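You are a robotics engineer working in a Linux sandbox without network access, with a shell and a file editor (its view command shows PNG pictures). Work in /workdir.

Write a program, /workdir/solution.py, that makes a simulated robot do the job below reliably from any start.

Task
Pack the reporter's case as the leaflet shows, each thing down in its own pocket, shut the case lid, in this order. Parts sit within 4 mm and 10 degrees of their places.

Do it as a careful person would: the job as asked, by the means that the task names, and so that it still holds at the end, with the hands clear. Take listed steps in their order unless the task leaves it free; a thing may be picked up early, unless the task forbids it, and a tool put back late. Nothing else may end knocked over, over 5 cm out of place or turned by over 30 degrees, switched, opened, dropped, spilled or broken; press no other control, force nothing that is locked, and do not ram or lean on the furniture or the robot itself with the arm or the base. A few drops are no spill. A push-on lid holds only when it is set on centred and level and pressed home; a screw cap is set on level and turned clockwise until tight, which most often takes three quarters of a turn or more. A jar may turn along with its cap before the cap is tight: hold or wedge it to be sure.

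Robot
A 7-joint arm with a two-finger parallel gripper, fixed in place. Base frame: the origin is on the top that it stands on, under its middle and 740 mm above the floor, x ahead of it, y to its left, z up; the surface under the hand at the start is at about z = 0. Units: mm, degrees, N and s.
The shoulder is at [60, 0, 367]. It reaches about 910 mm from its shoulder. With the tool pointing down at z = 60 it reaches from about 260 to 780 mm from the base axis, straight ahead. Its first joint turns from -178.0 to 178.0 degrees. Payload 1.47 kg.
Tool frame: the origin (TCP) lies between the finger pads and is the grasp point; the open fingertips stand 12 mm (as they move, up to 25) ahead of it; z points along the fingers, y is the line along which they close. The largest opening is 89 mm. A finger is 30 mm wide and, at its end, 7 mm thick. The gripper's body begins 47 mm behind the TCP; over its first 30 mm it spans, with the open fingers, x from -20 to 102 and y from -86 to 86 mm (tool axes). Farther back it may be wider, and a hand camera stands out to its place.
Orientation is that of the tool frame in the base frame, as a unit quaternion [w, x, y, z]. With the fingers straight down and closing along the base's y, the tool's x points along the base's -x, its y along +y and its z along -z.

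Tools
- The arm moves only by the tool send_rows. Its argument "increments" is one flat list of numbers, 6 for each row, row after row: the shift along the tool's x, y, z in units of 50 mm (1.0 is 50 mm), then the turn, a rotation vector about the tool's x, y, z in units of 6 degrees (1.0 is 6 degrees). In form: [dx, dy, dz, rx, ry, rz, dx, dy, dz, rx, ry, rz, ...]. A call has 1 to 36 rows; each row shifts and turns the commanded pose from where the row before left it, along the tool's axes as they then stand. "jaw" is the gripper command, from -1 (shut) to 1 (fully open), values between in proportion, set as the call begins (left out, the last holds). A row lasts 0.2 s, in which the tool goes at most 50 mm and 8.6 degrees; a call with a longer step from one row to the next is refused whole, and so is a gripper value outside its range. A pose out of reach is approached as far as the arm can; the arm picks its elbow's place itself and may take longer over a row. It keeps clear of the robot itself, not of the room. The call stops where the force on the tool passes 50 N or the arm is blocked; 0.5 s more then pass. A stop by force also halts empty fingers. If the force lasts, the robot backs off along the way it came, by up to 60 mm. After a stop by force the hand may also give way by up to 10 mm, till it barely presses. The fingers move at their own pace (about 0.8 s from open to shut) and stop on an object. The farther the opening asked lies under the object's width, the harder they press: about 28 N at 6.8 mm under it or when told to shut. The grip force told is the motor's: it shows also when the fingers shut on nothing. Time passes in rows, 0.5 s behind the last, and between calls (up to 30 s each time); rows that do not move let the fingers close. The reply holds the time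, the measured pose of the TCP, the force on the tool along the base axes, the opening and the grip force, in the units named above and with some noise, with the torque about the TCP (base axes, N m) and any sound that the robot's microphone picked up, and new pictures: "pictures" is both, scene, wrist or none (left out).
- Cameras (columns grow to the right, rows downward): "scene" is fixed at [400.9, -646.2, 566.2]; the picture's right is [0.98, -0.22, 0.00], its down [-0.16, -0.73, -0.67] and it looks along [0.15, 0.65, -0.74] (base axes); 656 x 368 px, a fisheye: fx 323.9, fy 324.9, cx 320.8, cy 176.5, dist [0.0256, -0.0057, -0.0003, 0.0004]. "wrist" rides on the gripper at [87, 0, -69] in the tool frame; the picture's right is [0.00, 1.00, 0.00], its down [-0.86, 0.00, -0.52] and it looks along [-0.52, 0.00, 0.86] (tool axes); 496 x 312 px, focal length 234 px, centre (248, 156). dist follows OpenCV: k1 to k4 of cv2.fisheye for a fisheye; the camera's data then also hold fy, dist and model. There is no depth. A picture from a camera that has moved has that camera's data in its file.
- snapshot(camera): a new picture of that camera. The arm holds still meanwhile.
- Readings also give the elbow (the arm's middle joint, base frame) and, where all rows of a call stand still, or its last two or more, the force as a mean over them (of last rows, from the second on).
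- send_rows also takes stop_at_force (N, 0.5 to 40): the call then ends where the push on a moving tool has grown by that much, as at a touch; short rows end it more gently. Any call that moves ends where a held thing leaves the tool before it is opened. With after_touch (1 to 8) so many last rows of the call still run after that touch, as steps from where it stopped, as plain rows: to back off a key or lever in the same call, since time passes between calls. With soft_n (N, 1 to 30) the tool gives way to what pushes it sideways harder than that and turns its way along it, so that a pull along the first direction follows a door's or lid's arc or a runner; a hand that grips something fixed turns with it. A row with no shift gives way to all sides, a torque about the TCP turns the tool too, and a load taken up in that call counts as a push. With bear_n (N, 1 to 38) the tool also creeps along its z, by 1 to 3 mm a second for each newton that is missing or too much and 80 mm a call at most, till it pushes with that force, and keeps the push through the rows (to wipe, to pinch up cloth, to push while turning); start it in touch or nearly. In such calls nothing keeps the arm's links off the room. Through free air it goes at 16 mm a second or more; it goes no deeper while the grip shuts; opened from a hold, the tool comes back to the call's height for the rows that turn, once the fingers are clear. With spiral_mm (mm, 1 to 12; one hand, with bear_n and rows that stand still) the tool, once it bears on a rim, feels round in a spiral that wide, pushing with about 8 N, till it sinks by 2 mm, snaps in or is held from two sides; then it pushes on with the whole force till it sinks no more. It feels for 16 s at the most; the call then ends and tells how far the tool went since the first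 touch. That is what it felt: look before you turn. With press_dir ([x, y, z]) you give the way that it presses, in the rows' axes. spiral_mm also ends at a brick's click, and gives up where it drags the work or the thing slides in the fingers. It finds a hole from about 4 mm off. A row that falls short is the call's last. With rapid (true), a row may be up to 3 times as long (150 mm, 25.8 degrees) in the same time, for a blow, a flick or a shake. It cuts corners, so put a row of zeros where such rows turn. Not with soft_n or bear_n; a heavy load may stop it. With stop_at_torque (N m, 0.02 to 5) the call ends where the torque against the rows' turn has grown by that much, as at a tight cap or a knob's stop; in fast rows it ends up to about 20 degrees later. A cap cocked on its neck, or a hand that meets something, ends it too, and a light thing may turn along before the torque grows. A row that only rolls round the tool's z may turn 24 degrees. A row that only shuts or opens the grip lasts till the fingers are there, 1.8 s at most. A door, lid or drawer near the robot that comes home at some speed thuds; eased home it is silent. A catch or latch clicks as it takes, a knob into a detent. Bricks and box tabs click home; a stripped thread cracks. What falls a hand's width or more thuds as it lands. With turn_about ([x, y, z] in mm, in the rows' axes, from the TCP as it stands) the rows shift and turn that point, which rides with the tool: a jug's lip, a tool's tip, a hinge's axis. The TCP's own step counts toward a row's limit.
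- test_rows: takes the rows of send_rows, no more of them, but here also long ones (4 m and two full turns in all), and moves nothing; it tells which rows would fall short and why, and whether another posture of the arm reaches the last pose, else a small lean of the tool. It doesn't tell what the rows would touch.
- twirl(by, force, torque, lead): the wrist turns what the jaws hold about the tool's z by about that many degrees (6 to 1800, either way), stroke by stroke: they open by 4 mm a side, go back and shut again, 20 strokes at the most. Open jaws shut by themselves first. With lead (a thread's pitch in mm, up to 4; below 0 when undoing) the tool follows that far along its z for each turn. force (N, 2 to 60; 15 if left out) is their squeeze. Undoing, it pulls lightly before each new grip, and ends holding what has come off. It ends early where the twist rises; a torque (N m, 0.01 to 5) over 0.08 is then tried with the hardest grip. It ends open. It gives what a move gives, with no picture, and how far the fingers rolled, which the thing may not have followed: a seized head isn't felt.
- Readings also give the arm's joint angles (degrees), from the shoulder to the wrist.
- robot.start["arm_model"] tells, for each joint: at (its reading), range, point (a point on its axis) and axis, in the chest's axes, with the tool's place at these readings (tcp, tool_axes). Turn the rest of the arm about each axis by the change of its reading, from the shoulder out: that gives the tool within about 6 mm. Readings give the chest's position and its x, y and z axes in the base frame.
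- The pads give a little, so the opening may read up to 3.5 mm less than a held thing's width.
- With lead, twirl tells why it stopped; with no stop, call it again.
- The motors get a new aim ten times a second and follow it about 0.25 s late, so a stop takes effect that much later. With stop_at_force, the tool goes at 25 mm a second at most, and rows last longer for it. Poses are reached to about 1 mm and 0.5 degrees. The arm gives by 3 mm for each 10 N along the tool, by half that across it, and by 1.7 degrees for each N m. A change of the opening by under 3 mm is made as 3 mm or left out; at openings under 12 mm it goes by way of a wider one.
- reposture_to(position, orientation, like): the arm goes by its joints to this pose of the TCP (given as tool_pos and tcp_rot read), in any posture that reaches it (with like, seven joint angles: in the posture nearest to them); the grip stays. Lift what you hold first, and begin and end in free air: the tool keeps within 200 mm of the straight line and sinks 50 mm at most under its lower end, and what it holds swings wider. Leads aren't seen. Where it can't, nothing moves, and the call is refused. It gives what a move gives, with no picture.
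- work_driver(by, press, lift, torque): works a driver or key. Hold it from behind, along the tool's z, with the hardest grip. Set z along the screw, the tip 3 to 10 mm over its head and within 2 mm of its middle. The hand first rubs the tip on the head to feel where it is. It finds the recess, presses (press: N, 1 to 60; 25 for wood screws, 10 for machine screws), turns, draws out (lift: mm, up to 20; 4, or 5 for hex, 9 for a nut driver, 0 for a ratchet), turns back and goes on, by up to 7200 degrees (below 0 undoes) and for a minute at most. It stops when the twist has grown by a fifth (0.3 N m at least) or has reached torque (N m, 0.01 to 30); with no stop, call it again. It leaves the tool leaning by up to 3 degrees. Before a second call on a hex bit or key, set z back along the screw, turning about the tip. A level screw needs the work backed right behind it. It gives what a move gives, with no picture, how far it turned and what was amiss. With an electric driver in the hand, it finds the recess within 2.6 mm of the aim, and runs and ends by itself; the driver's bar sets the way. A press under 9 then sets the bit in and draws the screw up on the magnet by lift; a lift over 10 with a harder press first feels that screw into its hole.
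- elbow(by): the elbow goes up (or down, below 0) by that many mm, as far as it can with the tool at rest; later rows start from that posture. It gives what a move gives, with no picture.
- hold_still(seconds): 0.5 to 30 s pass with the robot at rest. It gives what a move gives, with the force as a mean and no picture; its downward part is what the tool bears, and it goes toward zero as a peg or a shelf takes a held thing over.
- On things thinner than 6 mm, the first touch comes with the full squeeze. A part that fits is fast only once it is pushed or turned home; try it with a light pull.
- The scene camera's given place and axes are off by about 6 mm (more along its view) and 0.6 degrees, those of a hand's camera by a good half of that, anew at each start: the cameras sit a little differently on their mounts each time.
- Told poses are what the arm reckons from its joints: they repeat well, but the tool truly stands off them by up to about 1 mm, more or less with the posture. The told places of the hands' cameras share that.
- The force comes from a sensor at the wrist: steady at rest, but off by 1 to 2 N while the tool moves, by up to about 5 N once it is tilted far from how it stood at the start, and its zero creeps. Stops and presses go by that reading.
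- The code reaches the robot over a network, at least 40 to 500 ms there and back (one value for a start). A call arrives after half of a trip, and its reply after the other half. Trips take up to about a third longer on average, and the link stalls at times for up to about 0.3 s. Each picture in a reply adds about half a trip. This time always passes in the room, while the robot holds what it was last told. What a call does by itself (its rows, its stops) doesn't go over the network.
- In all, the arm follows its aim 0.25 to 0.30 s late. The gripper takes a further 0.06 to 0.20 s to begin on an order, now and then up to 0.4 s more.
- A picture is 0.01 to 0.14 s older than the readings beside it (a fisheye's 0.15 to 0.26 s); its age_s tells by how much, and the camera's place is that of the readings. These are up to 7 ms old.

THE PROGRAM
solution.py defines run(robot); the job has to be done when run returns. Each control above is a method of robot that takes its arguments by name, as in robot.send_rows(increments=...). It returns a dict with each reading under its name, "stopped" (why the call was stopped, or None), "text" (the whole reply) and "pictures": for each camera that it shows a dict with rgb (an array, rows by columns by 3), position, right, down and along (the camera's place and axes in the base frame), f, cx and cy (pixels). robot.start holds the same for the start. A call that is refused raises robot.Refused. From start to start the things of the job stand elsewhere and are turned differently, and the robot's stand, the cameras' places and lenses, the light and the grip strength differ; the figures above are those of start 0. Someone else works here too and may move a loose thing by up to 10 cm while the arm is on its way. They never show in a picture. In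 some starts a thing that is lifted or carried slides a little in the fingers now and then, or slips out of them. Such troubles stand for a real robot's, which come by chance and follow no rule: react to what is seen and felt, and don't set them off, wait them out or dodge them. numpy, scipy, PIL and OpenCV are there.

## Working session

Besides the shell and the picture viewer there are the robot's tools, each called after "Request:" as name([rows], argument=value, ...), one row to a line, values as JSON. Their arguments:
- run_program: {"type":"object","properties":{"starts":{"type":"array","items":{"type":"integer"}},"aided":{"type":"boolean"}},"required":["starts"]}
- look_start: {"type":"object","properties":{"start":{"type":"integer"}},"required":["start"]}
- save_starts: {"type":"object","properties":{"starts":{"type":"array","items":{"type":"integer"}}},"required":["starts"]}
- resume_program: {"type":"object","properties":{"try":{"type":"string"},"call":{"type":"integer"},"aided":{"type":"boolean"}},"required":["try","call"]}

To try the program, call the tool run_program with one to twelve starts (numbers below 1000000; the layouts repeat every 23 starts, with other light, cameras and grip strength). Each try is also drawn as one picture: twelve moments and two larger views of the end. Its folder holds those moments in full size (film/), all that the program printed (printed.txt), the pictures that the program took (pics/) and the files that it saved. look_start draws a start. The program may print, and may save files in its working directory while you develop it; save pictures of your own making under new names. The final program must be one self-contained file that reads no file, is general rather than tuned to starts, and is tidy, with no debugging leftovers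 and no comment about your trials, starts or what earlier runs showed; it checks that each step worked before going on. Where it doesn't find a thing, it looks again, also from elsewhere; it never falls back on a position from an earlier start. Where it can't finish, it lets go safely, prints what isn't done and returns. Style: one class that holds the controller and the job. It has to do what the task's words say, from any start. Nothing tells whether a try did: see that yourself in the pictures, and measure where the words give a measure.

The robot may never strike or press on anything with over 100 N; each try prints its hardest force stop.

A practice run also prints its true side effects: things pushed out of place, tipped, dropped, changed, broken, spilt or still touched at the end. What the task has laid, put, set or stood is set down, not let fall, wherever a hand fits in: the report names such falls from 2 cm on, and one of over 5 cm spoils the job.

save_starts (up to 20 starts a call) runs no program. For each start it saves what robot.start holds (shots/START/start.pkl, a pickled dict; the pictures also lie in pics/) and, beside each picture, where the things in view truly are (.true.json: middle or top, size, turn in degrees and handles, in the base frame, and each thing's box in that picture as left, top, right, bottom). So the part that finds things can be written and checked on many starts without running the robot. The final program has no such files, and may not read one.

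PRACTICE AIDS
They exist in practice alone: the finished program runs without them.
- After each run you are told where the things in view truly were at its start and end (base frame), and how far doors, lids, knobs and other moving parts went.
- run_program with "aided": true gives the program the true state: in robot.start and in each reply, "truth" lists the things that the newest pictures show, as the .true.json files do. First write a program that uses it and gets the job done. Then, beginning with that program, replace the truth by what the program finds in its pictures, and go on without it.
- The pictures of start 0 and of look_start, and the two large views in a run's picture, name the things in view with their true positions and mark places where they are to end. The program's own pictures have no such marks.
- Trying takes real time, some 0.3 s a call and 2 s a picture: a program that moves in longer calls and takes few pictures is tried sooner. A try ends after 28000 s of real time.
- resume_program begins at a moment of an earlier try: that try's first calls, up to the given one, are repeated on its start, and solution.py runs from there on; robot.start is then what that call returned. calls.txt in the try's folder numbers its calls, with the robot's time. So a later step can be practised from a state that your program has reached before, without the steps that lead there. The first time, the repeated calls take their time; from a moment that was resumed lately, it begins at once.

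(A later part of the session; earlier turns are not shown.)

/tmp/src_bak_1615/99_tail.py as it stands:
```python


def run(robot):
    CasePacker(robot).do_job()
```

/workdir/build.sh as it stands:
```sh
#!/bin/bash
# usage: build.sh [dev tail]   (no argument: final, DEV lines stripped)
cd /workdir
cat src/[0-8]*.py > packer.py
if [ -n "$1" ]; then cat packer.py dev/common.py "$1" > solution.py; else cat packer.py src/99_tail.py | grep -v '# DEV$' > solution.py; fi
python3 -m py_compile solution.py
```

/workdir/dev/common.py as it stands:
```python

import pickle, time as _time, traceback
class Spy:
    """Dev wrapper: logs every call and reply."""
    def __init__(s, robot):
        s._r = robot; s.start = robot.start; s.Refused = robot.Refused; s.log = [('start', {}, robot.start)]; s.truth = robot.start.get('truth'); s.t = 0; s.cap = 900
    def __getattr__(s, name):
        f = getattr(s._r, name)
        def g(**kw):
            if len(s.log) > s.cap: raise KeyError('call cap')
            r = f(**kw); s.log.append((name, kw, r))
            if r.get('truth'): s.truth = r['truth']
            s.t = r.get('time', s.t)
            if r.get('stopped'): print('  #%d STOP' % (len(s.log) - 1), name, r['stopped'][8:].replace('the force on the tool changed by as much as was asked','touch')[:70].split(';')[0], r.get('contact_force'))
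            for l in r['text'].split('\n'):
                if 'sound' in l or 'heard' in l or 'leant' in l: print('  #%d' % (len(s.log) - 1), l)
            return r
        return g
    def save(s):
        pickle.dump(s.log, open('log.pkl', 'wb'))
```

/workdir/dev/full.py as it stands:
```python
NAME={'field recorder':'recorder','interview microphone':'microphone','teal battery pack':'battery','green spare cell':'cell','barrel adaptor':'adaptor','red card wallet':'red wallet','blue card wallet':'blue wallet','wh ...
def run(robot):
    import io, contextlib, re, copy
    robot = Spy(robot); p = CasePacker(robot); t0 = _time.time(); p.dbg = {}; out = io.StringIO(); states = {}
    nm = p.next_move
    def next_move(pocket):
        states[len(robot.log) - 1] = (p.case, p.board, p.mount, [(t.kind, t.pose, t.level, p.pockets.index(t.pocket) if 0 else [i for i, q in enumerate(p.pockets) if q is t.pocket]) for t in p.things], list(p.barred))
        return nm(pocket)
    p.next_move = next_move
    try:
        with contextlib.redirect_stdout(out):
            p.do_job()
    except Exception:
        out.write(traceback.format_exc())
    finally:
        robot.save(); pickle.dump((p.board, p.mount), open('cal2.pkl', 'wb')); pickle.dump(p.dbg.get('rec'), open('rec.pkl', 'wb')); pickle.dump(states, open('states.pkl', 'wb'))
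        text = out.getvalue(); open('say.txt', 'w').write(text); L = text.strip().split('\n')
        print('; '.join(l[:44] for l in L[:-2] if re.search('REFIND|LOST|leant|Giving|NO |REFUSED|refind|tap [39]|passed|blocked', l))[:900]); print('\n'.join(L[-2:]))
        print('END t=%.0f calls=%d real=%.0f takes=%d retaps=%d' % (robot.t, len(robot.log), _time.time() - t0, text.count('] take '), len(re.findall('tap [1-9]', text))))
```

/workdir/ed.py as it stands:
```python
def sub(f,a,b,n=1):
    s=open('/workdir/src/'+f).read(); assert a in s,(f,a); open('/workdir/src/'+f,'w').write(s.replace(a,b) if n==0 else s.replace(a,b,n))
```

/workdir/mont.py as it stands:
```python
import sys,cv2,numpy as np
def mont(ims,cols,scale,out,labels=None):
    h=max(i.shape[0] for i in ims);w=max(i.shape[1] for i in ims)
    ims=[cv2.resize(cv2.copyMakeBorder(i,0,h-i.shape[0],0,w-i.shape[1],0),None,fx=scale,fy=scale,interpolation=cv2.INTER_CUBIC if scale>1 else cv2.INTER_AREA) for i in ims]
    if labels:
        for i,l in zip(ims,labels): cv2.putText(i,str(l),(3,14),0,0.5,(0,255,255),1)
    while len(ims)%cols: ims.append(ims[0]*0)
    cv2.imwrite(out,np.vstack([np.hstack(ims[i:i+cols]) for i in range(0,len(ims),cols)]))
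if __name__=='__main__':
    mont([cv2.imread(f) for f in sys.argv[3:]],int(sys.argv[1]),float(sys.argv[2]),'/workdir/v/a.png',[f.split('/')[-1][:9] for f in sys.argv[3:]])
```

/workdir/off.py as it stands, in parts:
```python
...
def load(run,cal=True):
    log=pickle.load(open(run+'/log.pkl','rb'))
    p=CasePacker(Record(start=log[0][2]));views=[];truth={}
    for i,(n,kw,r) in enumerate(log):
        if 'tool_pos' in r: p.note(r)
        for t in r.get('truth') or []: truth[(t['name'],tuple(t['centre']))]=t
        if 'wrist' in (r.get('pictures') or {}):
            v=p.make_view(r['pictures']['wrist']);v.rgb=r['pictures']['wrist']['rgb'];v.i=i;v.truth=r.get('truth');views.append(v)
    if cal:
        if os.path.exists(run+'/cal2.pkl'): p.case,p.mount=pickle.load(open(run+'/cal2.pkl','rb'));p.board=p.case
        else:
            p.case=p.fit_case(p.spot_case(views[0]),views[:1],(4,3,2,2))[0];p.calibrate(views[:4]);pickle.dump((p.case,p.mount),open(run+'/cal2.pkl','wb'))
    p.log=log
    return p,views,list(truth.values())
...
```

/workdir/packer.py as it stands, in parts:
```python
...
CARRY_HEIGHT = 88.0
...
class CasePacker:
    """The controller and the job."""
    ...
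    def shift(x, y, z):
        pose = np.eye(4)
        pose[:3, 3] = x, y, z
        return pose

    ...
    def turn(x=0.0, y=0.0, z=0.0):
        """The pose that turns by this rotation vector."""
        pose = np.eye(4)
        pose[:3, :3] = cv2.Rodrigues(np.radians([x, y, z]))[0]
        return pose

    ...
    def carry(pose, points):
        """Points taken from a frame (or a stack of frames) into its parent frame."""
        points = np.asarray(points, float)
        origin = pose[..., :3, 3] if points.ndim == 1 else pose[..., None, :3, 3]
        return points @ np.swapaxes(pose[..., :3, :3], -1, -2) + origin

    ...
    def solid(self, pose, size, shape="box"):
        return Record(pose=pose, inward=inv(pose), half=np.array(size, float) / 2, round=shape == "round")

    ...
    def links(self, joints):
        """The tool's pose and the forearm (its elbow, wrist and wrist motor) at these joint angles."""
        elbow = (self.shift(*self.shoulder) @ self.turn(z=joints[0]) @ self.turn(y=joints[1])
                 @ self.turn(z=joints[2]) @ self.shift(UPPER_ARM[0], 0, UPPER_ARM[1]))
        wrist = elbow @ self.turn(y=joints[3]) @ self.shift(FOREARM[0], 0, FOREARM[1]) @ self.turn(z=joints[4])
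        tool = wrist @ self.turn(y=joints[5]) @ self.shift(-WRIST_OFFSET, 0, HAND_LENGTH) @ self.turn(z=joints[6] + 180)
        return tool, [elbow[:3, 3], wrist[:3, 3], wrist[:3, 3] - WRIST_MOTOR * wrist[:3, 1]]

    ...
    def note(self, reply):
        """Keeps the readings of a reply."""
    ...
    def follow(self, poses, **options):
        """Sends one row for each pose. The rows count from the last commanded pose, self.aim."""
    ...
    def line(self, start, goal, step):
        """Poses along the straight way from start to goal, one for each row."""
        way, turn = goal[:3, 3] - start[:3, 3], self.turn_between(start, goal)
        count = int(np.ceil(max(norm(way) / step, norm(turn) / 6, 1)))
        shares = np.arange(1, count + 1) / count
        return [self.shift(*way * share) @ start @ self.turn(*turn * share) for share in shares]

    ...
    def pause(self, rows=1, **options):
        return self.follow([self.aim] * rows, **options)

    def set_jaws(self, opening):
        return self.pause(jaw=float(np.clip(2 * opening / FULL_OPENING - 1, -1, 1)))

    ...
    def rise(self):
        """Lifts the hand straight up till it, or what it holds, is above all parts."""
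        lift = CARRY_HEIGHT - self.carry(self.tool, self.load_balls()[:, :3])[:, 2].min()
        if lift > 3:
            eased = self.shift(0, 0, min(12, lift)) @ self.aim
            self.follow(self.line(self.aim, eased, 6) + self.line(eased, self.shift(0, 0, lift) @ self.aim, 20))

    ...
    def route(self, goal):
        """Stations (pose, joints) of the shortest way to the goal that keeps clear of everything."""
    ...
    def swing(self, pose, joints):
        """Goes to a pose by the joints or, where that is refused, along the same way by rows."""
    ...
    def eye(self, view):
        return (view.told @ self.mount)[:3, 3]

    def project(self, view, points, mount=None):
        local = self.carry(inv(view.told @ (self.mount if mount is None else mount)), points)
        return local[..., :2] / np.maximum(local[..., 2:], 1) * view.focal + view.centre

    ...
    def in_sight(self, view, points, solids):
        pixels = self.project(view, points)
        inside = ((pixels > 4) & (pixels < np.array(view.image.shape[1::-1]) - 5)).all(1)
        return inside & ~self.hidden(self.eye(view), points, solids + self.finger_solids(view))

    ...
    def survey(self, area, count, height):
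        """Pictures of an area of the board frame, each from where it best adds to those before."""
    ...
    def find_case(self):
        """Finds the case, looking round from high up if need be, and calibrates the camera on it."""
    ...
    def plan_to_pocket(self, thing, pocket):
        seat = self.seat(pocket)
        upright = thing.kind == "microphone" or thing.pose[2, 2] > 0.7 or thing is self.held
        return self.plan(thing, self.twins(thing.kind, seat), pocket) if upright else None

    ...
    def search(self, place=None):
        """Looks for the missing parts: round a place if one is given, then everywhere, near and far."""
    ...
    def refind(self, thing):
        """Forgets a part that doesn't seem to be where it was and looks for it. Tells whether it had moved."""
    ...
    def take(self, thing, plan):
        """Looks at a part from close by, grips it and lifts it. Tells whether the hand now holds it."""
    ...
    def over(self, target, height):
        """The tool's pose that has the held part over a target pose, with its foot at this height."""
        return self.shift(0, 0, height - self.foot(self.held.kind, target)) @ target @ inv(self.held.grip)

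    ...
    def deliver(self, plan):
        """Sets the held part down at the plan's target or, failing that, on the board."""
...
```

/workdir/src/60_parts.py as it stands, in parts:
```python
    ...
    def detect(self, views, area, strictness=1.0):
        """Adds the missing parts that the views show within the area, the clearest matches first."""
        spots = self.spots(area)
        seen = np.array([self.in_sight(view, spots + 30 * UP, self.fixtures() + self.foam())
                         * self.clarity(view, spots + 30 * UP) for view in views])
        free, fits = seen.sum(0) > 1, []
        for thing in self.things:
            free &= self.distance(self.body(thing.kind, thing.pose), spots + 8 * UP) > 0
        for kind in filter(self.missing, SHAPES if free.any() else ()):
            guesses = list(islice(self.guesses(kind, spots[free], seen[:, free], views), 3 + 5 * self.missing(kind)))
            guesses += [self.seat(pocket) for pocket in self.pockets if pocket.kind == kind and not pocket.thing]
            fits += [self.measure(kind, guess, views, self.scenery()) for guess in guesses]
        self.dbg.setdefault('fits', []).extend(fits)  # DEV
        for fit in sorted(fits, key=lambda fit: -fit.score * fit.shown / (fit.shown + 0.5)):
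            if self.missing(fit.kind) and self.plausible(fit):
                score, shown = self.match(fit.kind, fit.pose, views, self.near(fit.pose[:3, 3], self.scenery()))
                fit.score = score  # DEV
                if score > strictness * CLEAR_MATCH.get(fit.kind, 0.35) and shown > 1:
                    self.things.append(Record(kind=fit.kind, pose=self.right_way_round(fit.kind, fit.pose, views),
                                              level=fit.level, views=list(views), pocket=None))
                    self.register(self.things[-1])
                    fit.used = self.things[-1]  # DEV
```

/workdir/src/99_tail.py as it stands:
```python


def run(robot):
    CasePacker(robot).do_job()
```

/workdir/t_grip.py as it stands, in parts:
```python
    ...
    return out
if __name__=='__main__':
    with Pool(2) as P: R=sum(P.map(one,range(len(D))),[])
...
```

```bash
cd /workdir && export OMP_NUM_THREADS=1
grep -h -A6 'take muff' runs/021*/say.txt runs/013*/say.txt | grep ' grip' | tr '\n' ' '; python3 - <<'EOF'
from ed import sub
sub('60_parts.py','''                    fit.used = self.things[-1]  # DEV
''','''                    fit.used = self.things[-1]  # DEV
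        for view in views:
            view.edges, view.tones = None, {}
''')
s=open('dev/full.py').read().split('\n')[0]+'''
def run(robot):
    import io, contextlib
    robot = Spy(robot); p = CasePacker(robot); t0 = _time.time(); p.dbg = {}; out = io.StringIO(); D = []
    rng = np.random.default_rng(int(robot.start['pictures']['wrist']['rgb'].astype(int).sum()) % 99991)
    extra = []; fx = p.fixtures; ob = p.obstacles
    p.obstacles = lambda but=None: ob(but) + extra
    p.refind = lambda thing: p.things.__setitem__(slice(None), [t for t in p.things if t is not thing]) or True
    def area(c, r):
        x, y, _ = p.carry(inv(p.board), c); return (x - r, x + r, y - r, y + r)
    def job():
        p.find_case(); p.search()
        for pocket in p.pockets:
            opts = [(t, p.plan_to_pocket(t, pocket)) for t in p.things if t.kind == pocket.kind and not t.pocket]
            opts = [o for o in opts if o[1]]
            if not opts: continue
            thing, plan = min(opts, key=lambda o: o[1].cost)
            if not p.take(thing, plan): continue
            st = p.route(p.over(plan.target, CARRY_HEIGHT))
            if rng.random() > 0.72 or not st:
                p.deliver(plan); continue
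            for s in st[:-1]: p.swing(*s)
            u = rng.uniform(0.0, 1.12); end = st[-1][1]
            j = p.joints + (end - p.joints) * min(u, 1); j2 = p.joints + (end - p.joints) * min(u + .3, 1)
            p.swing(p.links(j)[0] if u < 1 else st[-1][0], j)
            before = [t['centre'] for _, _, r in robot.log for t in r.get('truth') or []]
            p.follow(p.line(p.aim, p.links(j2)[0], 35) if u < 1 else [p.aim], jaw=float(2 * (p.held.width + 8) / 89 - 1)); p.set_jaws(0)
            place = p.tool[:3, 3].copy(); p.held = None; p.rise(); p.refind(thing); p.pause(8); n = len(robot.log)
            far = [v.i for v in p.survey(area(place, 140), 5, 235)]
            T = [t for _, _, r in robot.log[n + 1:] for t in r.get('truth') or [] if NAME.get(t['name']) == thing.kind and min(norm(np.subtract(before, t['centre']), axis=1)) > 3]
            near = []
            if T:
                c = np.array(T[-1]['centre']); near = [v.i for v in p.survey(area(c + rng.normal(0, 5, 3), 40), 4, 150 + c[2])]
                extra.append(p.solid(p.shift(*c) @ p.turn(z=T[-1]['yaw']), (max(T[-1]['size']),) + (min(52, max(T[-1]['size'])), np.ptp(T[-1]['foot_top_z']))))
            D.append(dict(kind=thing.kind, place=place, far=far, near=near, truth=T[-1] if T else None, case=p.case, things=[(t.kind, t.pose, [i for i, q in enumerate(p.pockets) if q is t.pocket]) for t in p.things]))
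    mv = p.make_view
    def make_view(pic):
        v = mv(pic); v.i = len(robot.log) - 1; return v
    p.make_view = make_view
    try:
        with contextlib.redirect_stdout(out): job()
    except Exception:
        print(traceback.format_exc()[-400:])
    robot.save(); pickle.dump((p.board, p.mount), open('cal2.pkl', 'wb')); pickle.dump(D, open('drops.pkl', 'wb')); open('say.txt', 'w').write(out.getvalue())
    print([(d['kind'][:4], len(d['far']), len(d['near']), d['truth'] and (int(d['truth']['centre'][2]), d['truth']['tilt'])) for d in D], 'real', round(_time.time() - t0), 'leant' in out.getvalue())
'''
open('dev/coll2.py','w').write(s)
EOF
./build.sh dev/coll2.py
```

```text
[315]  grip 30.0 [-1.1, 0.3, 3.1] [282]  grip 30.5 [-0.7, -0.3, 1.9] [264]  grip 29.9 [-0.8, -0.2, 3.1] [338]  grip 30.4 [-0.6, -0.2, 2.3] [279]  grip 30.8 [0.3, -0.1, 2.2] [341]  grip 30.4 [-0.8, 0.6, 1.9] [287]  grip 30.4 [-0.8, 0.6, 1.9] [383]  grip 30.4 [-1.2, 0.6, 3.3] [293]  grip 30.8 [0.3, -0.1, 1.6] [289]  grip 30.5 [-0.7, -0.2, 3.2] [253]  grip 31.5 [0.5, -0.1, 1.7] [358]  grip 30.4 [1.0, -1.5, 2.4] [442]  grip 30.0 [0.0, 0.5, 1.1] [255]  grip 30.9 [-0.1, -0.1, 1.7] 
```

Request:
run_program(starts=[17,20,21,22,8,11], aided=true)

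```text
start 17: the program ran to its end; ended at 865 s after 443 calls; force stops 0; side effects: none; picture: runs/023_start17/film.png
truly, at the start (base frame, mm): field recorder middle [442.0, -641.0, 24.0], turned 149.0 degrees; interview microphone middle [329.0, -520.0, 26.0], turned 90.0 degrees; teal battery pack middle [405.0, -525.0, 25.0], turned 90.0 degrees; green spare cell middle [391.0, -450.0, 35.0], turned 116.0 degrees; green spare cell middle [292.0, -536.0, 35.0], turned -161.0 degrees; green spare cell middle [280.0, -420.0, 35.0], turned 44.0 degrees; green spare cell middle [230.0, -410.0, 35.0], turned -8.0 degrees; barrel adaptor middle [362.0, 134.0, 36.0], turned -130.0 degrees; barrel adaptor middle [480.0, -54.0, 36.0], turned 113.0 degrees; barrel adaptor middle [301.0, 98.0, 36.0], turned -28.0 degrees; red card wallet middle [305.0, 56.0, 31.0], turned 2.0 degrees; blue card wallet middle [291.0, -46.0, 31.0], turned 100.0 degrees; white card wallet middle [391.0, 32.0, 31.0], turned -10.0 degrees; gaffer tape roll middle [512.0, 175.0, 19.0], turned -47.0 degrees; purple earphone pod middle [466.0, 40.0, 23.0], turned -150.0 degrees; yellow wind muff middle [535.0, -7.0, 33.0], turned 122.0 degrees
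truly, at the end (base frame, mm): field recorder middle [444.0, -321.0, 49.0], turned 90.0 degrees; interview microphone middle [334.0, -447.0, 45.0], turned 90.0 degrees; teal battery pack middle [408.0, -433.0, 46.0], turned 103.0 degrees; green spare cell middle [366.0, -469.0, 17.0], turned 133.0 degrees; green spare cell middle [425.0, -512.0, 17.0], turned -7.0 degrees; green spare cell middle [450.0, -453.0, 17.0], turned -4.0 degrees; green spare cell middle [366.0, -369.0, 55.0], turned -56.0 degrees; barrel adaptor middle [419.0, 11.0, 36.0], turned -126.0 degrees; barrel adaptor middle [480.0, -54.0, 36.0], turned 113.0 degrees; barrel adaptor middle [437.0, -69.0, 36.0], turned -108.0 degrees; red card wallet middle [376.0, -149.0, 69.0], turned -87.0 degrees; blue card wallet middle [411.0, -122.0, 54.0], turned -164.0 degrees; white card wallet middle [391.0, 32.0, 31.0], turned -10.0 degrees; gaffer tape roll middle [328.0, -167.0, 50.0], turned 71.0 degrees; purple earphone pod middle [328.0, -111.0, 55.0], turned 169.0 degrees; yellow wind muff middle [535.0, -7.0, 33.0], turned 122.0 degrees
[('batt', 5, 4, (46, 27)), ('micr', 5, 4, (45, 79)), ('cell', 5, 0, (17, 90)), ('cell', 5, 0, (17, 90)), ('cell', 5, 4, (55, 90)), ('adap', 5, 4, (36, 0)), ('adap', 5, 4, (36, 0)), ('blue', 5, 4, (54, 90)), ('red ', 5, 4, (69, 0)), ('cube', 5, 0, None), ('pod', 5, 4, (55, 19))] real 920 False

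start 20: the program ran to its end; ended at 799 s after 422 calls; force stops 0; side effects: none; picture: runs/023_start20/film.png
truly, at the start (base frame, mm): field recorder middle [787.0, 65.0, 24.0], turned 138.0 degrees; interview microphone middle [636.0, -100.0, 26.0], turned 135.0 degrees; teal battery pack middle [742.0, -46.0, 25.0], turned 84.0 degrees; green spare cell middle [519.0, -144.0, 25.0], turned 75.0 degrees; green spare cell middle [689.0, -102.0, 35.0], turned 6.0 degrees; green spare cell middle [596.0, -10.0, 35.0], turned 59.0 degrees; green spare cell middle [635.0, -147.0, 35.0], turned 21.0 degrees; barrel adaptor middle [390.0, 361.0, 36.0], turned 31.0 degrees; barrel adaptor middle [281.0, 224.0, 36.0], turned 155.0 degrees; barrel adaptor middle [146.0, 333.0, 36.0], turned 112.0 degrees; red card wallet middle [173.0, 452.0, 6.0], turned 33.0 degrees; blue card wallet middle [317.0, 400.0, 31.0], turned -91.0 degrees; white card wallet middle [339.0, 265.0, 31.0], turned -42.0 degrees; gaffer tape roll middle [415.0, 418.0, 23.0], turned 63.0 degrees; purple earphone pod middle [248.0, 384.0, 23.0], turned -27.0 degrees; yellow wind muff middle [320.0, 475.0, 33.0], turned -44.0 degrees
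truly, at the end (base frame, mm): field recorder middle [787.0, 65.0, 23.0], turned 138.0 degrees; interview microphone middle [472.0, 66.0, 45.0], turned 135.0 degrees; teal battery pack middle [708.0, 17.0, 22.0], turned 102.0 degrees; green spare cell middle [529.0, 193.0, 43.0], turned -96.0 degrees; green spare cell middle [654.0, -33.0, 35.0], turned 22.0 degrees; green spare cell middle [486.0, 149.0, 43.0], turned 139.0 degrees; green spare cell middle [630.0, -127.0, 35.0], turned 19.0 degrees; barrel adaptor middle [444.0, 275.0, 52.0], turned -8.0 degrees; barrel adaptor middle [265.0, 300.0, 35.0], turned 47.0 degrees; red card wallet middle [173.0, 452.0, 6.0], turned 33.0 degrees; blue card wallet middle [346.0, 371.0, 31.0], turned -121.0 degrees; white card wallet middle [471.0, 241.0, 59.0], turned -45.0 degrees; gaffer tape roll middle [404.0, 194.0, 61.0], turned -45.0 degrees; purple earphone pod middle [346.0, 190.0, 50.0], turned -43.0 degrees; yellow wind muff middle [388.0, 231.0, 47.0], turned 148.0 degrees; news cube middle [250.0, 503.0, 24.0], turned 8.0 degrees
[('batt', 5, 0, (22, 90)), ('micr', 5, 4, (45, 5)), ('cell', 5, 4, (35, 0)), ('cell', 5, 4, (35, 0)), ('adap', 5, 4, (52, 62)), ('adap', 5, 4, (35, 90)), ('adap', 5, 0, (20, 90)), ('whit', 5, 4, (59, 32)), ('blue', 5, 0, (31, 0)), ('muff', 5, 4, (47, 0)), ('pod', 5, 4, (50, 0)), ('tape', 5, 4, (61, 0))] real 876 False

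start 21: the program ran to its end; ended at 742 s after 394 calls; force stops 0; side effects: none; picture: runs/023_start21/film.png
truly, at the start (base frame, mm): field recorder middle [514.0, -612.0, 25.0], turned -73.0 degrees; interview microphone middle [329.0, -520.0, 26.0], turned 90.0 degrees; teal battery pack middle [405.0, -525.0, 25.0], turned 90.0 degrees; green spare cell middle [239.0, -435.0, 35.0], turned 17.0 degrees; green spare cell middle [366.0, -568.0, 35.0], turned 132.0 degrees; green spare cell middle [448.0, -428.0, 35.0], turned -46.0 degrees; green spare cell middle [415.0, -413.0, 35.0], turned -45.0 degrees; barrel adaptor middle [301.0, -1.0, 36.0], turned 135.0 degrees; barrel adaptor middle [536.0, 199.0, 10.0], turned 180.0 degrees; barrel adaptor middle [387.0, 33.0, 36.0], turned 114.0 degrees; red card wallet middle [307.0, 53.0, 31.0], turned -7.0 degrees; blue card wallet middle [489.0, -26.0, 31.0], turned -33.0 degrees; white card wallet middle [405.0, -46.0, 31.0], turned 89.0 degrees; gaffer tape roll middle [378.0, 147.0, 23.0], turned 179.0 degrees; purple earphone pod middle [451.0, 116.0, 23.0], turned -65.0 degrees; yellow wind muff middle [318.0, 143.0, 33.0], turned -163.0 degrees
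truly, at the end (base frame, mm): field recorder middle [444.0, -322.0, 49.0], turned 90.0 degrees; interview microphone middle [326.0, -363.0, 57.0], turned 86.0 degrees; teal battery pack middle [406.0, -479.0, 25.0], turned 90.0 degrees; green spare cell middle [445.0, -359.0, 71.0], turned 159.0 degrees; green spare cell middle [371.0, -276.0, 55.0], turned 81.0 degrees; green spare cell middle [400.0, -237.0, 43.0], turned 8.0 degrees; green spare cell middle [430.0, -237.0, 43.0], turned -35.0 degrees; barrel adaptor middle [414.0, -200.0, 44.0], turned 45.0 degrees; barrel adaptor middle [536.0, 199.0, 10.0], turned 180.0 degrees; barrel adaptor middle [376.0, -33.0, 20.0], turned 175.0 degrees; red card wallet middle [499.0, -455.0, 31.0], turned -90.0 degrees; blue card wallet middle [413.0, -162.0, 59.0], turned -90.0 degrees; white card wallet middle [409.0, -19.0, 16.0], turned 53.0 degrees; gaffer tape roll middle [329.0, -167.0, 50.0], turned 139.0 degrees; purple earphone pod middle [413.0, 45.0, 23.0], turned -64.0 degrees; yellow wind muff middle [318.0, 143.0, 33.0], turned -163.0 degrees
[('batt', 5, 0, (25, 0)), ('micr', 5, 4, (57, 79)), ('cell', 5, 4, (55, 68)), ('cell', 5, 4, (43, 0)), ('cell', 5, 4, (71, 90)), ('adap', 5, 4, (76, 0)), ('blue', 5, 4, (61, 19)), ('tape', 5, 4, (50, 0))] real 849 False

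start 22: the program ran to its end; ended at 709 s after 389 calls; force stops 0; side effects: none; picture: runs/023_start22/film.png
truly, at the start (base frame, mm): field recorder middle [842.0, -50.0, 25.0], turned 37.0 degrees; interview microphone middle [636.0, -100.0, 26.0], turned 135.0 degrees; teal battery pack middle [721.0, -2.0, 25.0], turned 2.0 degrees; green spare cell middle [561.0, -160.0, 35.0], turned -83.0 degrees; green spare cell middle [590.0, 9.0, 35.0], turned -128.0 degrees; green spare cell middle [749.0, -105.0, 35.0], turned 82.0 degrees; green spare cell middle [592.0, -189.0, 35.0], turned -37.0 degrees; barrel adaptor middle [307.0, 238.0, 36.0], turned 10.0 degrees; barrel adaptor middle [442.0, 382.0, 36.0], turned -147.0 degrees; barrel adaptor middle [270.0, 385.0, 36.0], turned -178.0 degrees; red card wallet middle [171.0, 357.0, 31.0], turned 137.0 degrees; blue card wallet middle [267.0, 180.0, 31.0], turned 28.0 degrees; white card wallet middle [364.0, 349.0, 31.0], turned -146.0 degrees; gaffer tape roll middle [320.0, 325.0, 23.0], turned -26.0 degrees; purple earphone pod middle [298.0, 472.0, 23.0], turned 60.0 degrees; yellow wind muff middle [377.0, 427.0, 33.0], turned 159.0 degrees
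truly, at the end (base frame, mm): field recorder middle [577.0, 122.0, 49.0], turned 135.0 degrees; interview microphone middle [636.0, -100.0, 26.0], turned 135.0 degrees; teal battery pack middle [532.0, 80.0, 49.0], turned 135.0 degrees; green spare cell middle [629.0, 51.0, 35.0], turned -89.0 degrees; green spare cell middle [538.0, 107.0, 73.0], turned -111.0 degrees; green spare cell middle [529.0, 193.0, 43.0], turned 112.0 degrees; green spare cell middle [486.0, 150.0, 43.0], turned -167.0 degrees; barrel adaptor middle [497.0, 215.0, 44.0], turned -18.0 degrees; barrel adaptor middle [441.0, 159.0, 44.0], turned 93.0 degrees; barrel adaptor middle [469.0, 186.0, 44.0], turned 112.0 degrees; red card wallet middle [202.0, 286.0, 33.0], turned -135.0 degrees; blue card wallet middle [267.0, 180.0, 31.0], turned 28.0 degrees; white card wallet middle [432.0, 268.0, 52.0], turned -87.0 degrees; gaffer tape roll middle [385.0, 149.0, 50.0], turned -20.0 degrees; purple earphone pod middle [423.0, 344.0, 30.0], turned -137.0 degrees; yellow wind muff middle [403.0, 388.0, 29.0], turned 166.0 degrees
truly, parts that move: case lid turns from 0 (shut) to 105 (open) degrees: 105 at the start, 105 to 105 on the way, 105 at the end
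[('batt', 5, 4, (49, 0)), ('cell', 5, 4, (35, 0)), ('cell', 5, 4, (73, 0)), ('adap', 5, 4, (44, 0)), ('whit', 5, 4, (52, 66)), ('red ', 5, 4, (33, 93)), ('cube', 5, 0, (27, 0)), ('muff', 5, 0, (29, 90)), ('pod', 5, 0, (30, 90)), ('tape', 5, 4, (50, 0))] real 821 False

start 8: the program ran to its end; ended at 623 s after 344 calls; force stops 0; side effects: rk cube on the floor; picture: runs/023_start8/film.png
truly, at the start (base frame, mm): field recorder middle [586.0, -518.0, 25.0], turned 89.0 degrees; interview microphone middle [379.0, -570.0, 26.0], turned 90.0 degrees; teal battery pack middle [487.0, -621.0, 25.0], turned -130.0 degrees; green spare cell middle [345.0, -642.0, 35.0], turned -10.0 degrees; green spare cell middle [323.0, -468.0, 35.0], turned -113.0 degrees; green spare cell middle [422.0, -496.0, 35.0], turned 159.0 degrees; green spare cell middle [415.0, -572.0, 35.0], turned 107.0 degrees; barrel adaptor middle [492.0, 109.0, 36.0], turned 15.0 degrees; barrel adaptor middle [354.0, -56.0, 36.0], turned -35.0 degrees; barrel adaptor middle [313.0, 81.0, 36.0], turned -88.0 degrees; red card wallet middle [543.0, -105.0, 31.0], turned -79.0 degrees; blue card wallet middle [452.0, 53.0, 31.0], turned 114.0 degrees; white card wallet middle [357.0, 95.0, 31.0], turned 48.0 degrees; gaffer tape roll middle [470.0, -65.0, 23.0], turned 90.0 degrees; purple earphone pod middle [457.0, 1.0, 23.0], turned -176.0 degrees; yellow wind muff middle [571.0, -49.0, 33.0], turned 31.0 degrees
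truly, at the end (base frame, mm): field recorder middle [563.0, -452.0, 34.0], turned 84.0 degrees; interview microphone middle [454.0, -473.0, 50.0], turned 88.0 degrees; teal battery pack middle [487.0, -621.0, 25.0], turned -130.0 degrees; green spare cell middle [451.0, -288.0, 43.0], turned -11.0 degrees; green spare cell middle [501.0, -392.0, 59.0], turned -71.0 degrees; green spare cell middle [422.0, -496.0, 35.0], turned 159.0 degrees; green spare cell middle [415.0, -572.0, 35.0], turned 107.0 degrees; barrel adaptor middle [424.0, -250.0, 44.0], turned 135.0 degrees; barrel adaptor middle [451.0, -204.0, 74.0], turned -110.0 degrees; barrel adaptor middle [512.0, -229.0, 74.0], turned -91.0 degrees; red card wallet middle [372.0, -227.0, 52.0], turned -120.0 degrees; blue card wallet middle [452.0, 53.0, 31.0], turned 114.0 degrees; white card wallet middle [357.0, 95.0, 31.0], turned 48.0 degrees; gaffer tape roll middle [470.0, -65.0, 23.0], turned 90.0 degrees; purple earphone pod middle [415.0, -105.0, 23.0], turned -139.0 degrees; yellow wind muff middle [438.0, -162.0, 47.0], turned -51.0 degrees
[('micr', 5, 4, (50, 39)), ('reco', 5, 4, (35, 30)), ('cell', 5, 4, (43, 0)), ('cell', 5, 4, (59, 0)), ('adap', 5, 4, (74, 0)), ('adap', 5, 4, (74, 0)), ('red ', 5, 4, (52, 60)), ('cube', 5, 0, None), ('pod', 5, 0, (23, 0))] real 742 False

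start 11: the program ran to its end; ended at 773 s after 378 calls; force stops 0; side effects: none; picture: runs/023_start11/film.png
truly, at the start (base frame, mm): field recorder middle [820.0, -80.0, 25.0], turned -26.0 degrees; interview microphone middle [736.0, -133.0, 20.0], turned -43.0 degrees; teal battery pack middle [689.0, -157.0, 25.0], turned 141.0 degrees; green spare cell middle [590.0, -171.0, 35.0], turned 8.0 degrees; green spare cell middle [626.0, -30.0, 35.0], turned 65.0 degrees; green spare cell middle [612.0, -69.0, 35.0], turned 160.0 degrees; green spare cell middle [572.0, -233.0, 35.0], turned 109.0 degrees; barrel adaptor middle [223.0, 340.0, 36.0], turned -6.0 degrees; barrel adaptor middle [333.0, 203.0, 36.0], turned 91.0 degrees; barrel adaptor middle [392.0, 264.0, 36.0], turned -46.0 degrees; red card wallet middle [352.0, 409.0, 31.0], turned 65.0 degrees; blue card wallet middle [175.0, 246.0, 31.0], turned -121.0 degrees; white card wallet middle [142.0, 285.0, 31.0], turned -140.0 degrees; gaffer tape roll middle [268.0, 410.0, 23.0], turned -165.0 degrees; purple earphone pod middle [281.0, 285.0, 23.0], turned -121.0 degrees; yellow wind muff middle [359.0, 338.0, 33.0], turned 63.0 degrees
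truly, at the end (base frame, mm): field recorder middle [747.0, -10.0, 25.0], turned 41.0 degrees; interview microphone middle [473.0, -5.0, 45.0], turned 135.0 degrees; teal battery pack middle [533.0, 8.0, 49.0], turned 135.0 degrees; green spare cell middle [452.0, 53.0, 55.0], turned -116.0 degrees; green spare cell middle [507.0, 100.0, 43.0], turned -105.0 degrees; green spare cell middle [486.0, 79.0, 43.0], turned 1.0 degrees; green spare cell middle [559.0, 97.0, 51.0], turned 177.0 degrees; barrel adaptor middle [471.0, 116.0, 44.0], turned 28.0 degrees; barrel adaptor middle [398.0, 311.0, 20.0], turned -15.0 degrees; barrel adaptor middle [430.0, 193.0, 51.0], turned -141.0 degrees; red card wallet middle [416.0, 117.0, 45.0], turned -45.0 degrees; blue card wallet middle [175.0, 246.0, 31.0], turned -121.0 degrees; white card wallet middle [474.0, 174.0, 45.0], turned 135.0 degrees; gaffer tape roll middle [344.0, 316.0, 23.0], turned -163.0 degrees; purple earphone pod middle [347.0, 118.0, 50.0], turned -151.0 degrees; yellow wind muff middle [390.0, 161.0, 47.0], turned -159.0 degrees
[('reco', 5, 0, (25, 0)), ('cell', 5, 4, (55, 90)), ('cell', 5, 4, (51, 64)), ('adap', 5, 4, (52, 60)), ('adap', 5, 4, (44, 0)), ('adap', 5, 4, (51, 64)), ('red ', 5, 4, (45, 0)), ('tape', 5, 0, (23, 0))] real 884 False
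```

```bash
cd /workdir && export OMP_NUM_THREADS=1 && cat > dr.py <<'EOF'
from off import *
import functools
CASES=[(r,j,d) for r in sorted(glob.glob('runs/02[3-9]*')+glob.glob('runs/0[3-9]*')) if os.path.exists(r+'/drops.pkl') for j,d in enumerate(pickle.load(open(r+'/drops.pkl','rb'))) if d['truth']]
@functools.lru_cache(1)
def LOG(r): return pickle.load(open(r+'/log.pkl','rb'))
def case(n):
    r,j,d=CASES[n];L=LOG(r);p=CasePacker(Record(start=L[0][2]));p.board,p.mount=pickle.load(open(r+'/cal2.pkl','rb'));p.case=d['case'];p.dbg={};p.say=lambda *a:0
    def view(i):
        p.note(L[i][2]);v=p.make_view(L[i][2]['pictures']['wrist']);v.rgb=L[i][2]['pictures']['wrist']['rgb'];v.i=i;v.truth=L[i][2].get('truth');return v
    far,near=[view(i) for i in d['far']],[view(i) for i in d['near']]
    for k,po,pk in d['things']:
        t=Record(kind=k,pose=po,level=True,pocket=p.pockets[pk[0]] if pk else None,views=[]);p.things.append(t)
        if pk: t.pocket.thing=t
    return p,d,far,near
def cut(p,v,c,mm,S=250):
    u=p.project(v,np.array(c,float));h=mm*v.focal/norm(p.eye(v)-c);k=2*h/S
    return cv2.warpAffine(v.rgb[:,:,::-1],np.array([[k,0,u[0]-h],[0,k,u[1]-h]]),(S,S),flags=cv2.INTER_CUBIC|cv2.WARP_INVERSE_MAP)
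if __name__=='__main__':
    ims=[]
    for n,(r,j,d) in enumerate(CASES):
        t=d['truth']
        if t['tilt']==0 and t['centre'][2]<56: continue
        p,d,far,near=case(n);c=np.array(t['centre'])
        V=[v for v in near+far if p.in_sight(v,c[None],[])[0]]
        if not V: print(n,'unseen');continue
        im=cut(p,V[0],c,20+0.7*max(t['size']),220);cv2.putText(im,'%d %s z%d t%d'%(n,d['kind'][:5],c[2],t['tilt']),(2,12),0,.45,(0,255,255));ims.append(im)
    mont(ims,7,1,'v/a.png');print(len(CASES),len(ims))
EOF
python3 dr.py
```

```text
56 35
```

View /workdir/v/a.png

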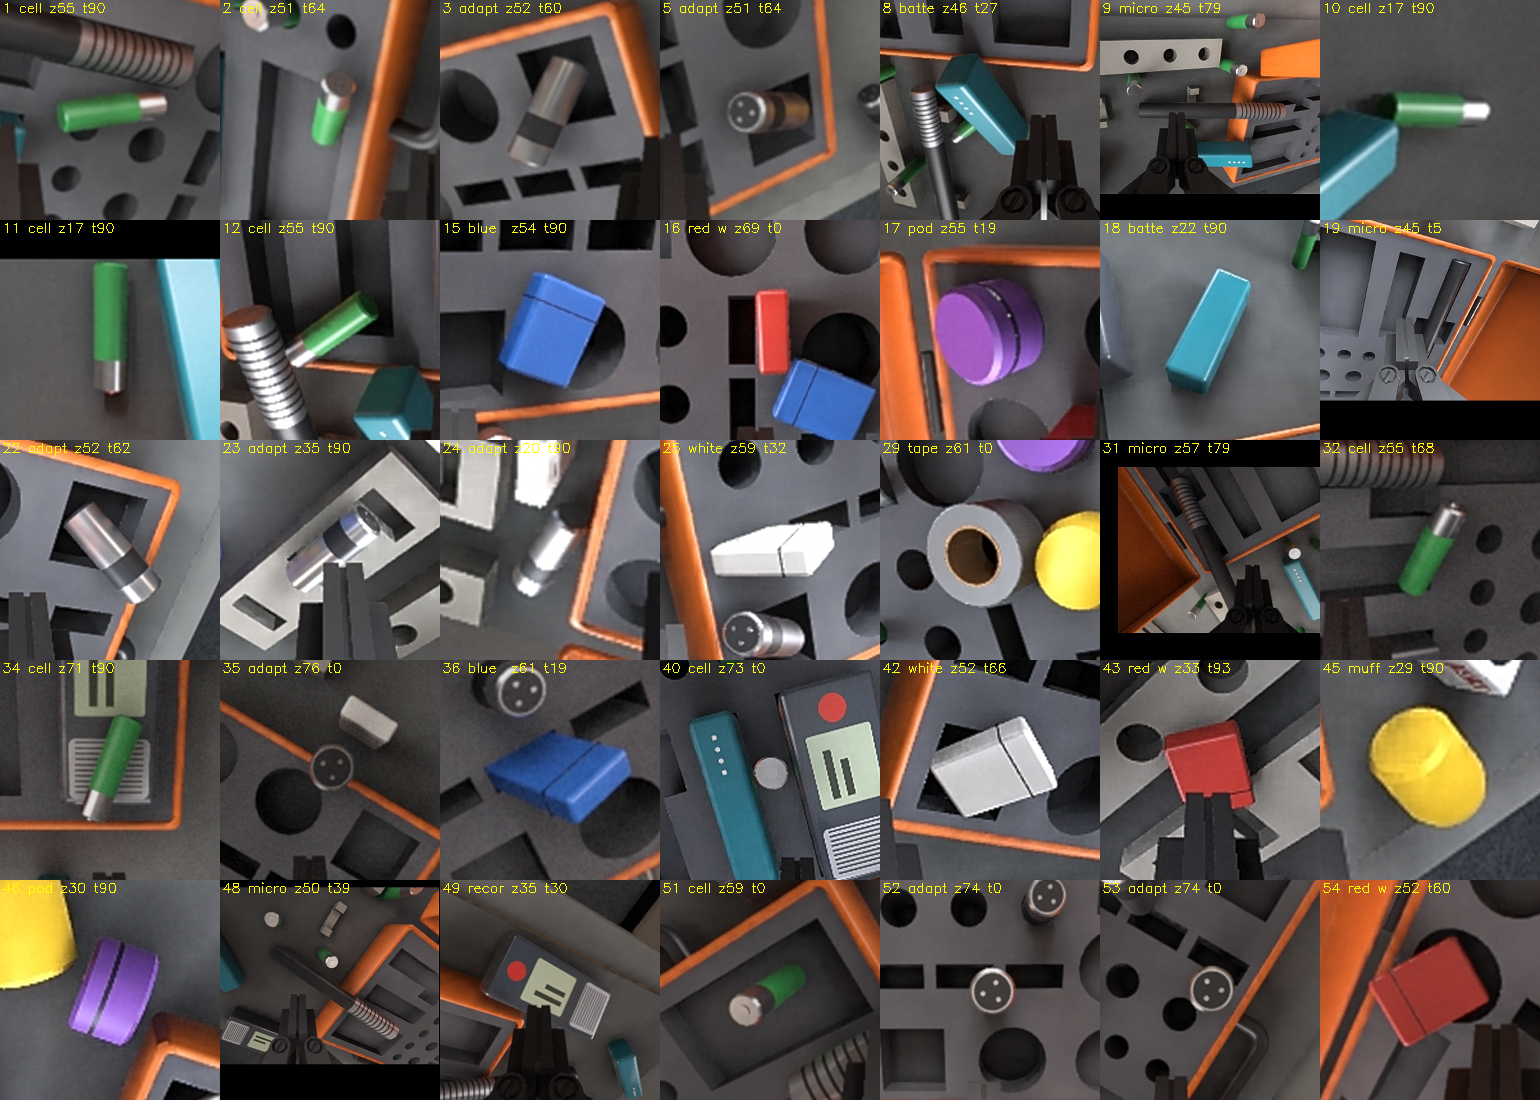

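```bash
cd /workdir && cat build.sh && wc -l src/*.py dev/*.py && ls runs | tail -30
```

```text
#!/bin/bash
# usage: build.sh [dev tail]   (no argument: final, DEV lines stripped)
cd /workdir
cat src/[0-8]*.py > packer.py
if [ -n "$1" ]; then cat packer.py dev/common.py "$1" > solution.py; else cat packer.py src/99_tail.py | grep -v '# DEV$' > solution.py; fi
python3 -m py_compile solution.py
   169 src/00_head.py
   114 src/10_geom.py
   108 src/20_arm.py
   124 src/30_move.py
   133 src/40_see.py
   142 src/50_case.py
   397 src/60_parts.py
   170 src/70_plan.py
   372 src/80_job.py
     4 src/99_tail.py
    43 dev/base0.py
    45 dev/coll2.py
     9 dev/collect.py
    20 dev/common.py
    36 dev/drop.py
    23 dev/exp1.py
    13 dev/exp2.py
    13 dev/exp3.py
    19 dev/full.py
  1954 total
013_start6
013_start7
013_start8
014_start13
015_start13
016_start13
017_start13
018_start13
019_start13
020_start13
021_start0
021_start10
021_start11
021_start13
021_start14
021_start15
021_start3
021_start9
022_start16
022_start17
022_start18
022_start19
022_start20
022_start21
023_start11
023_start17
023_start20
023_start21
023_start22
023_start8
```

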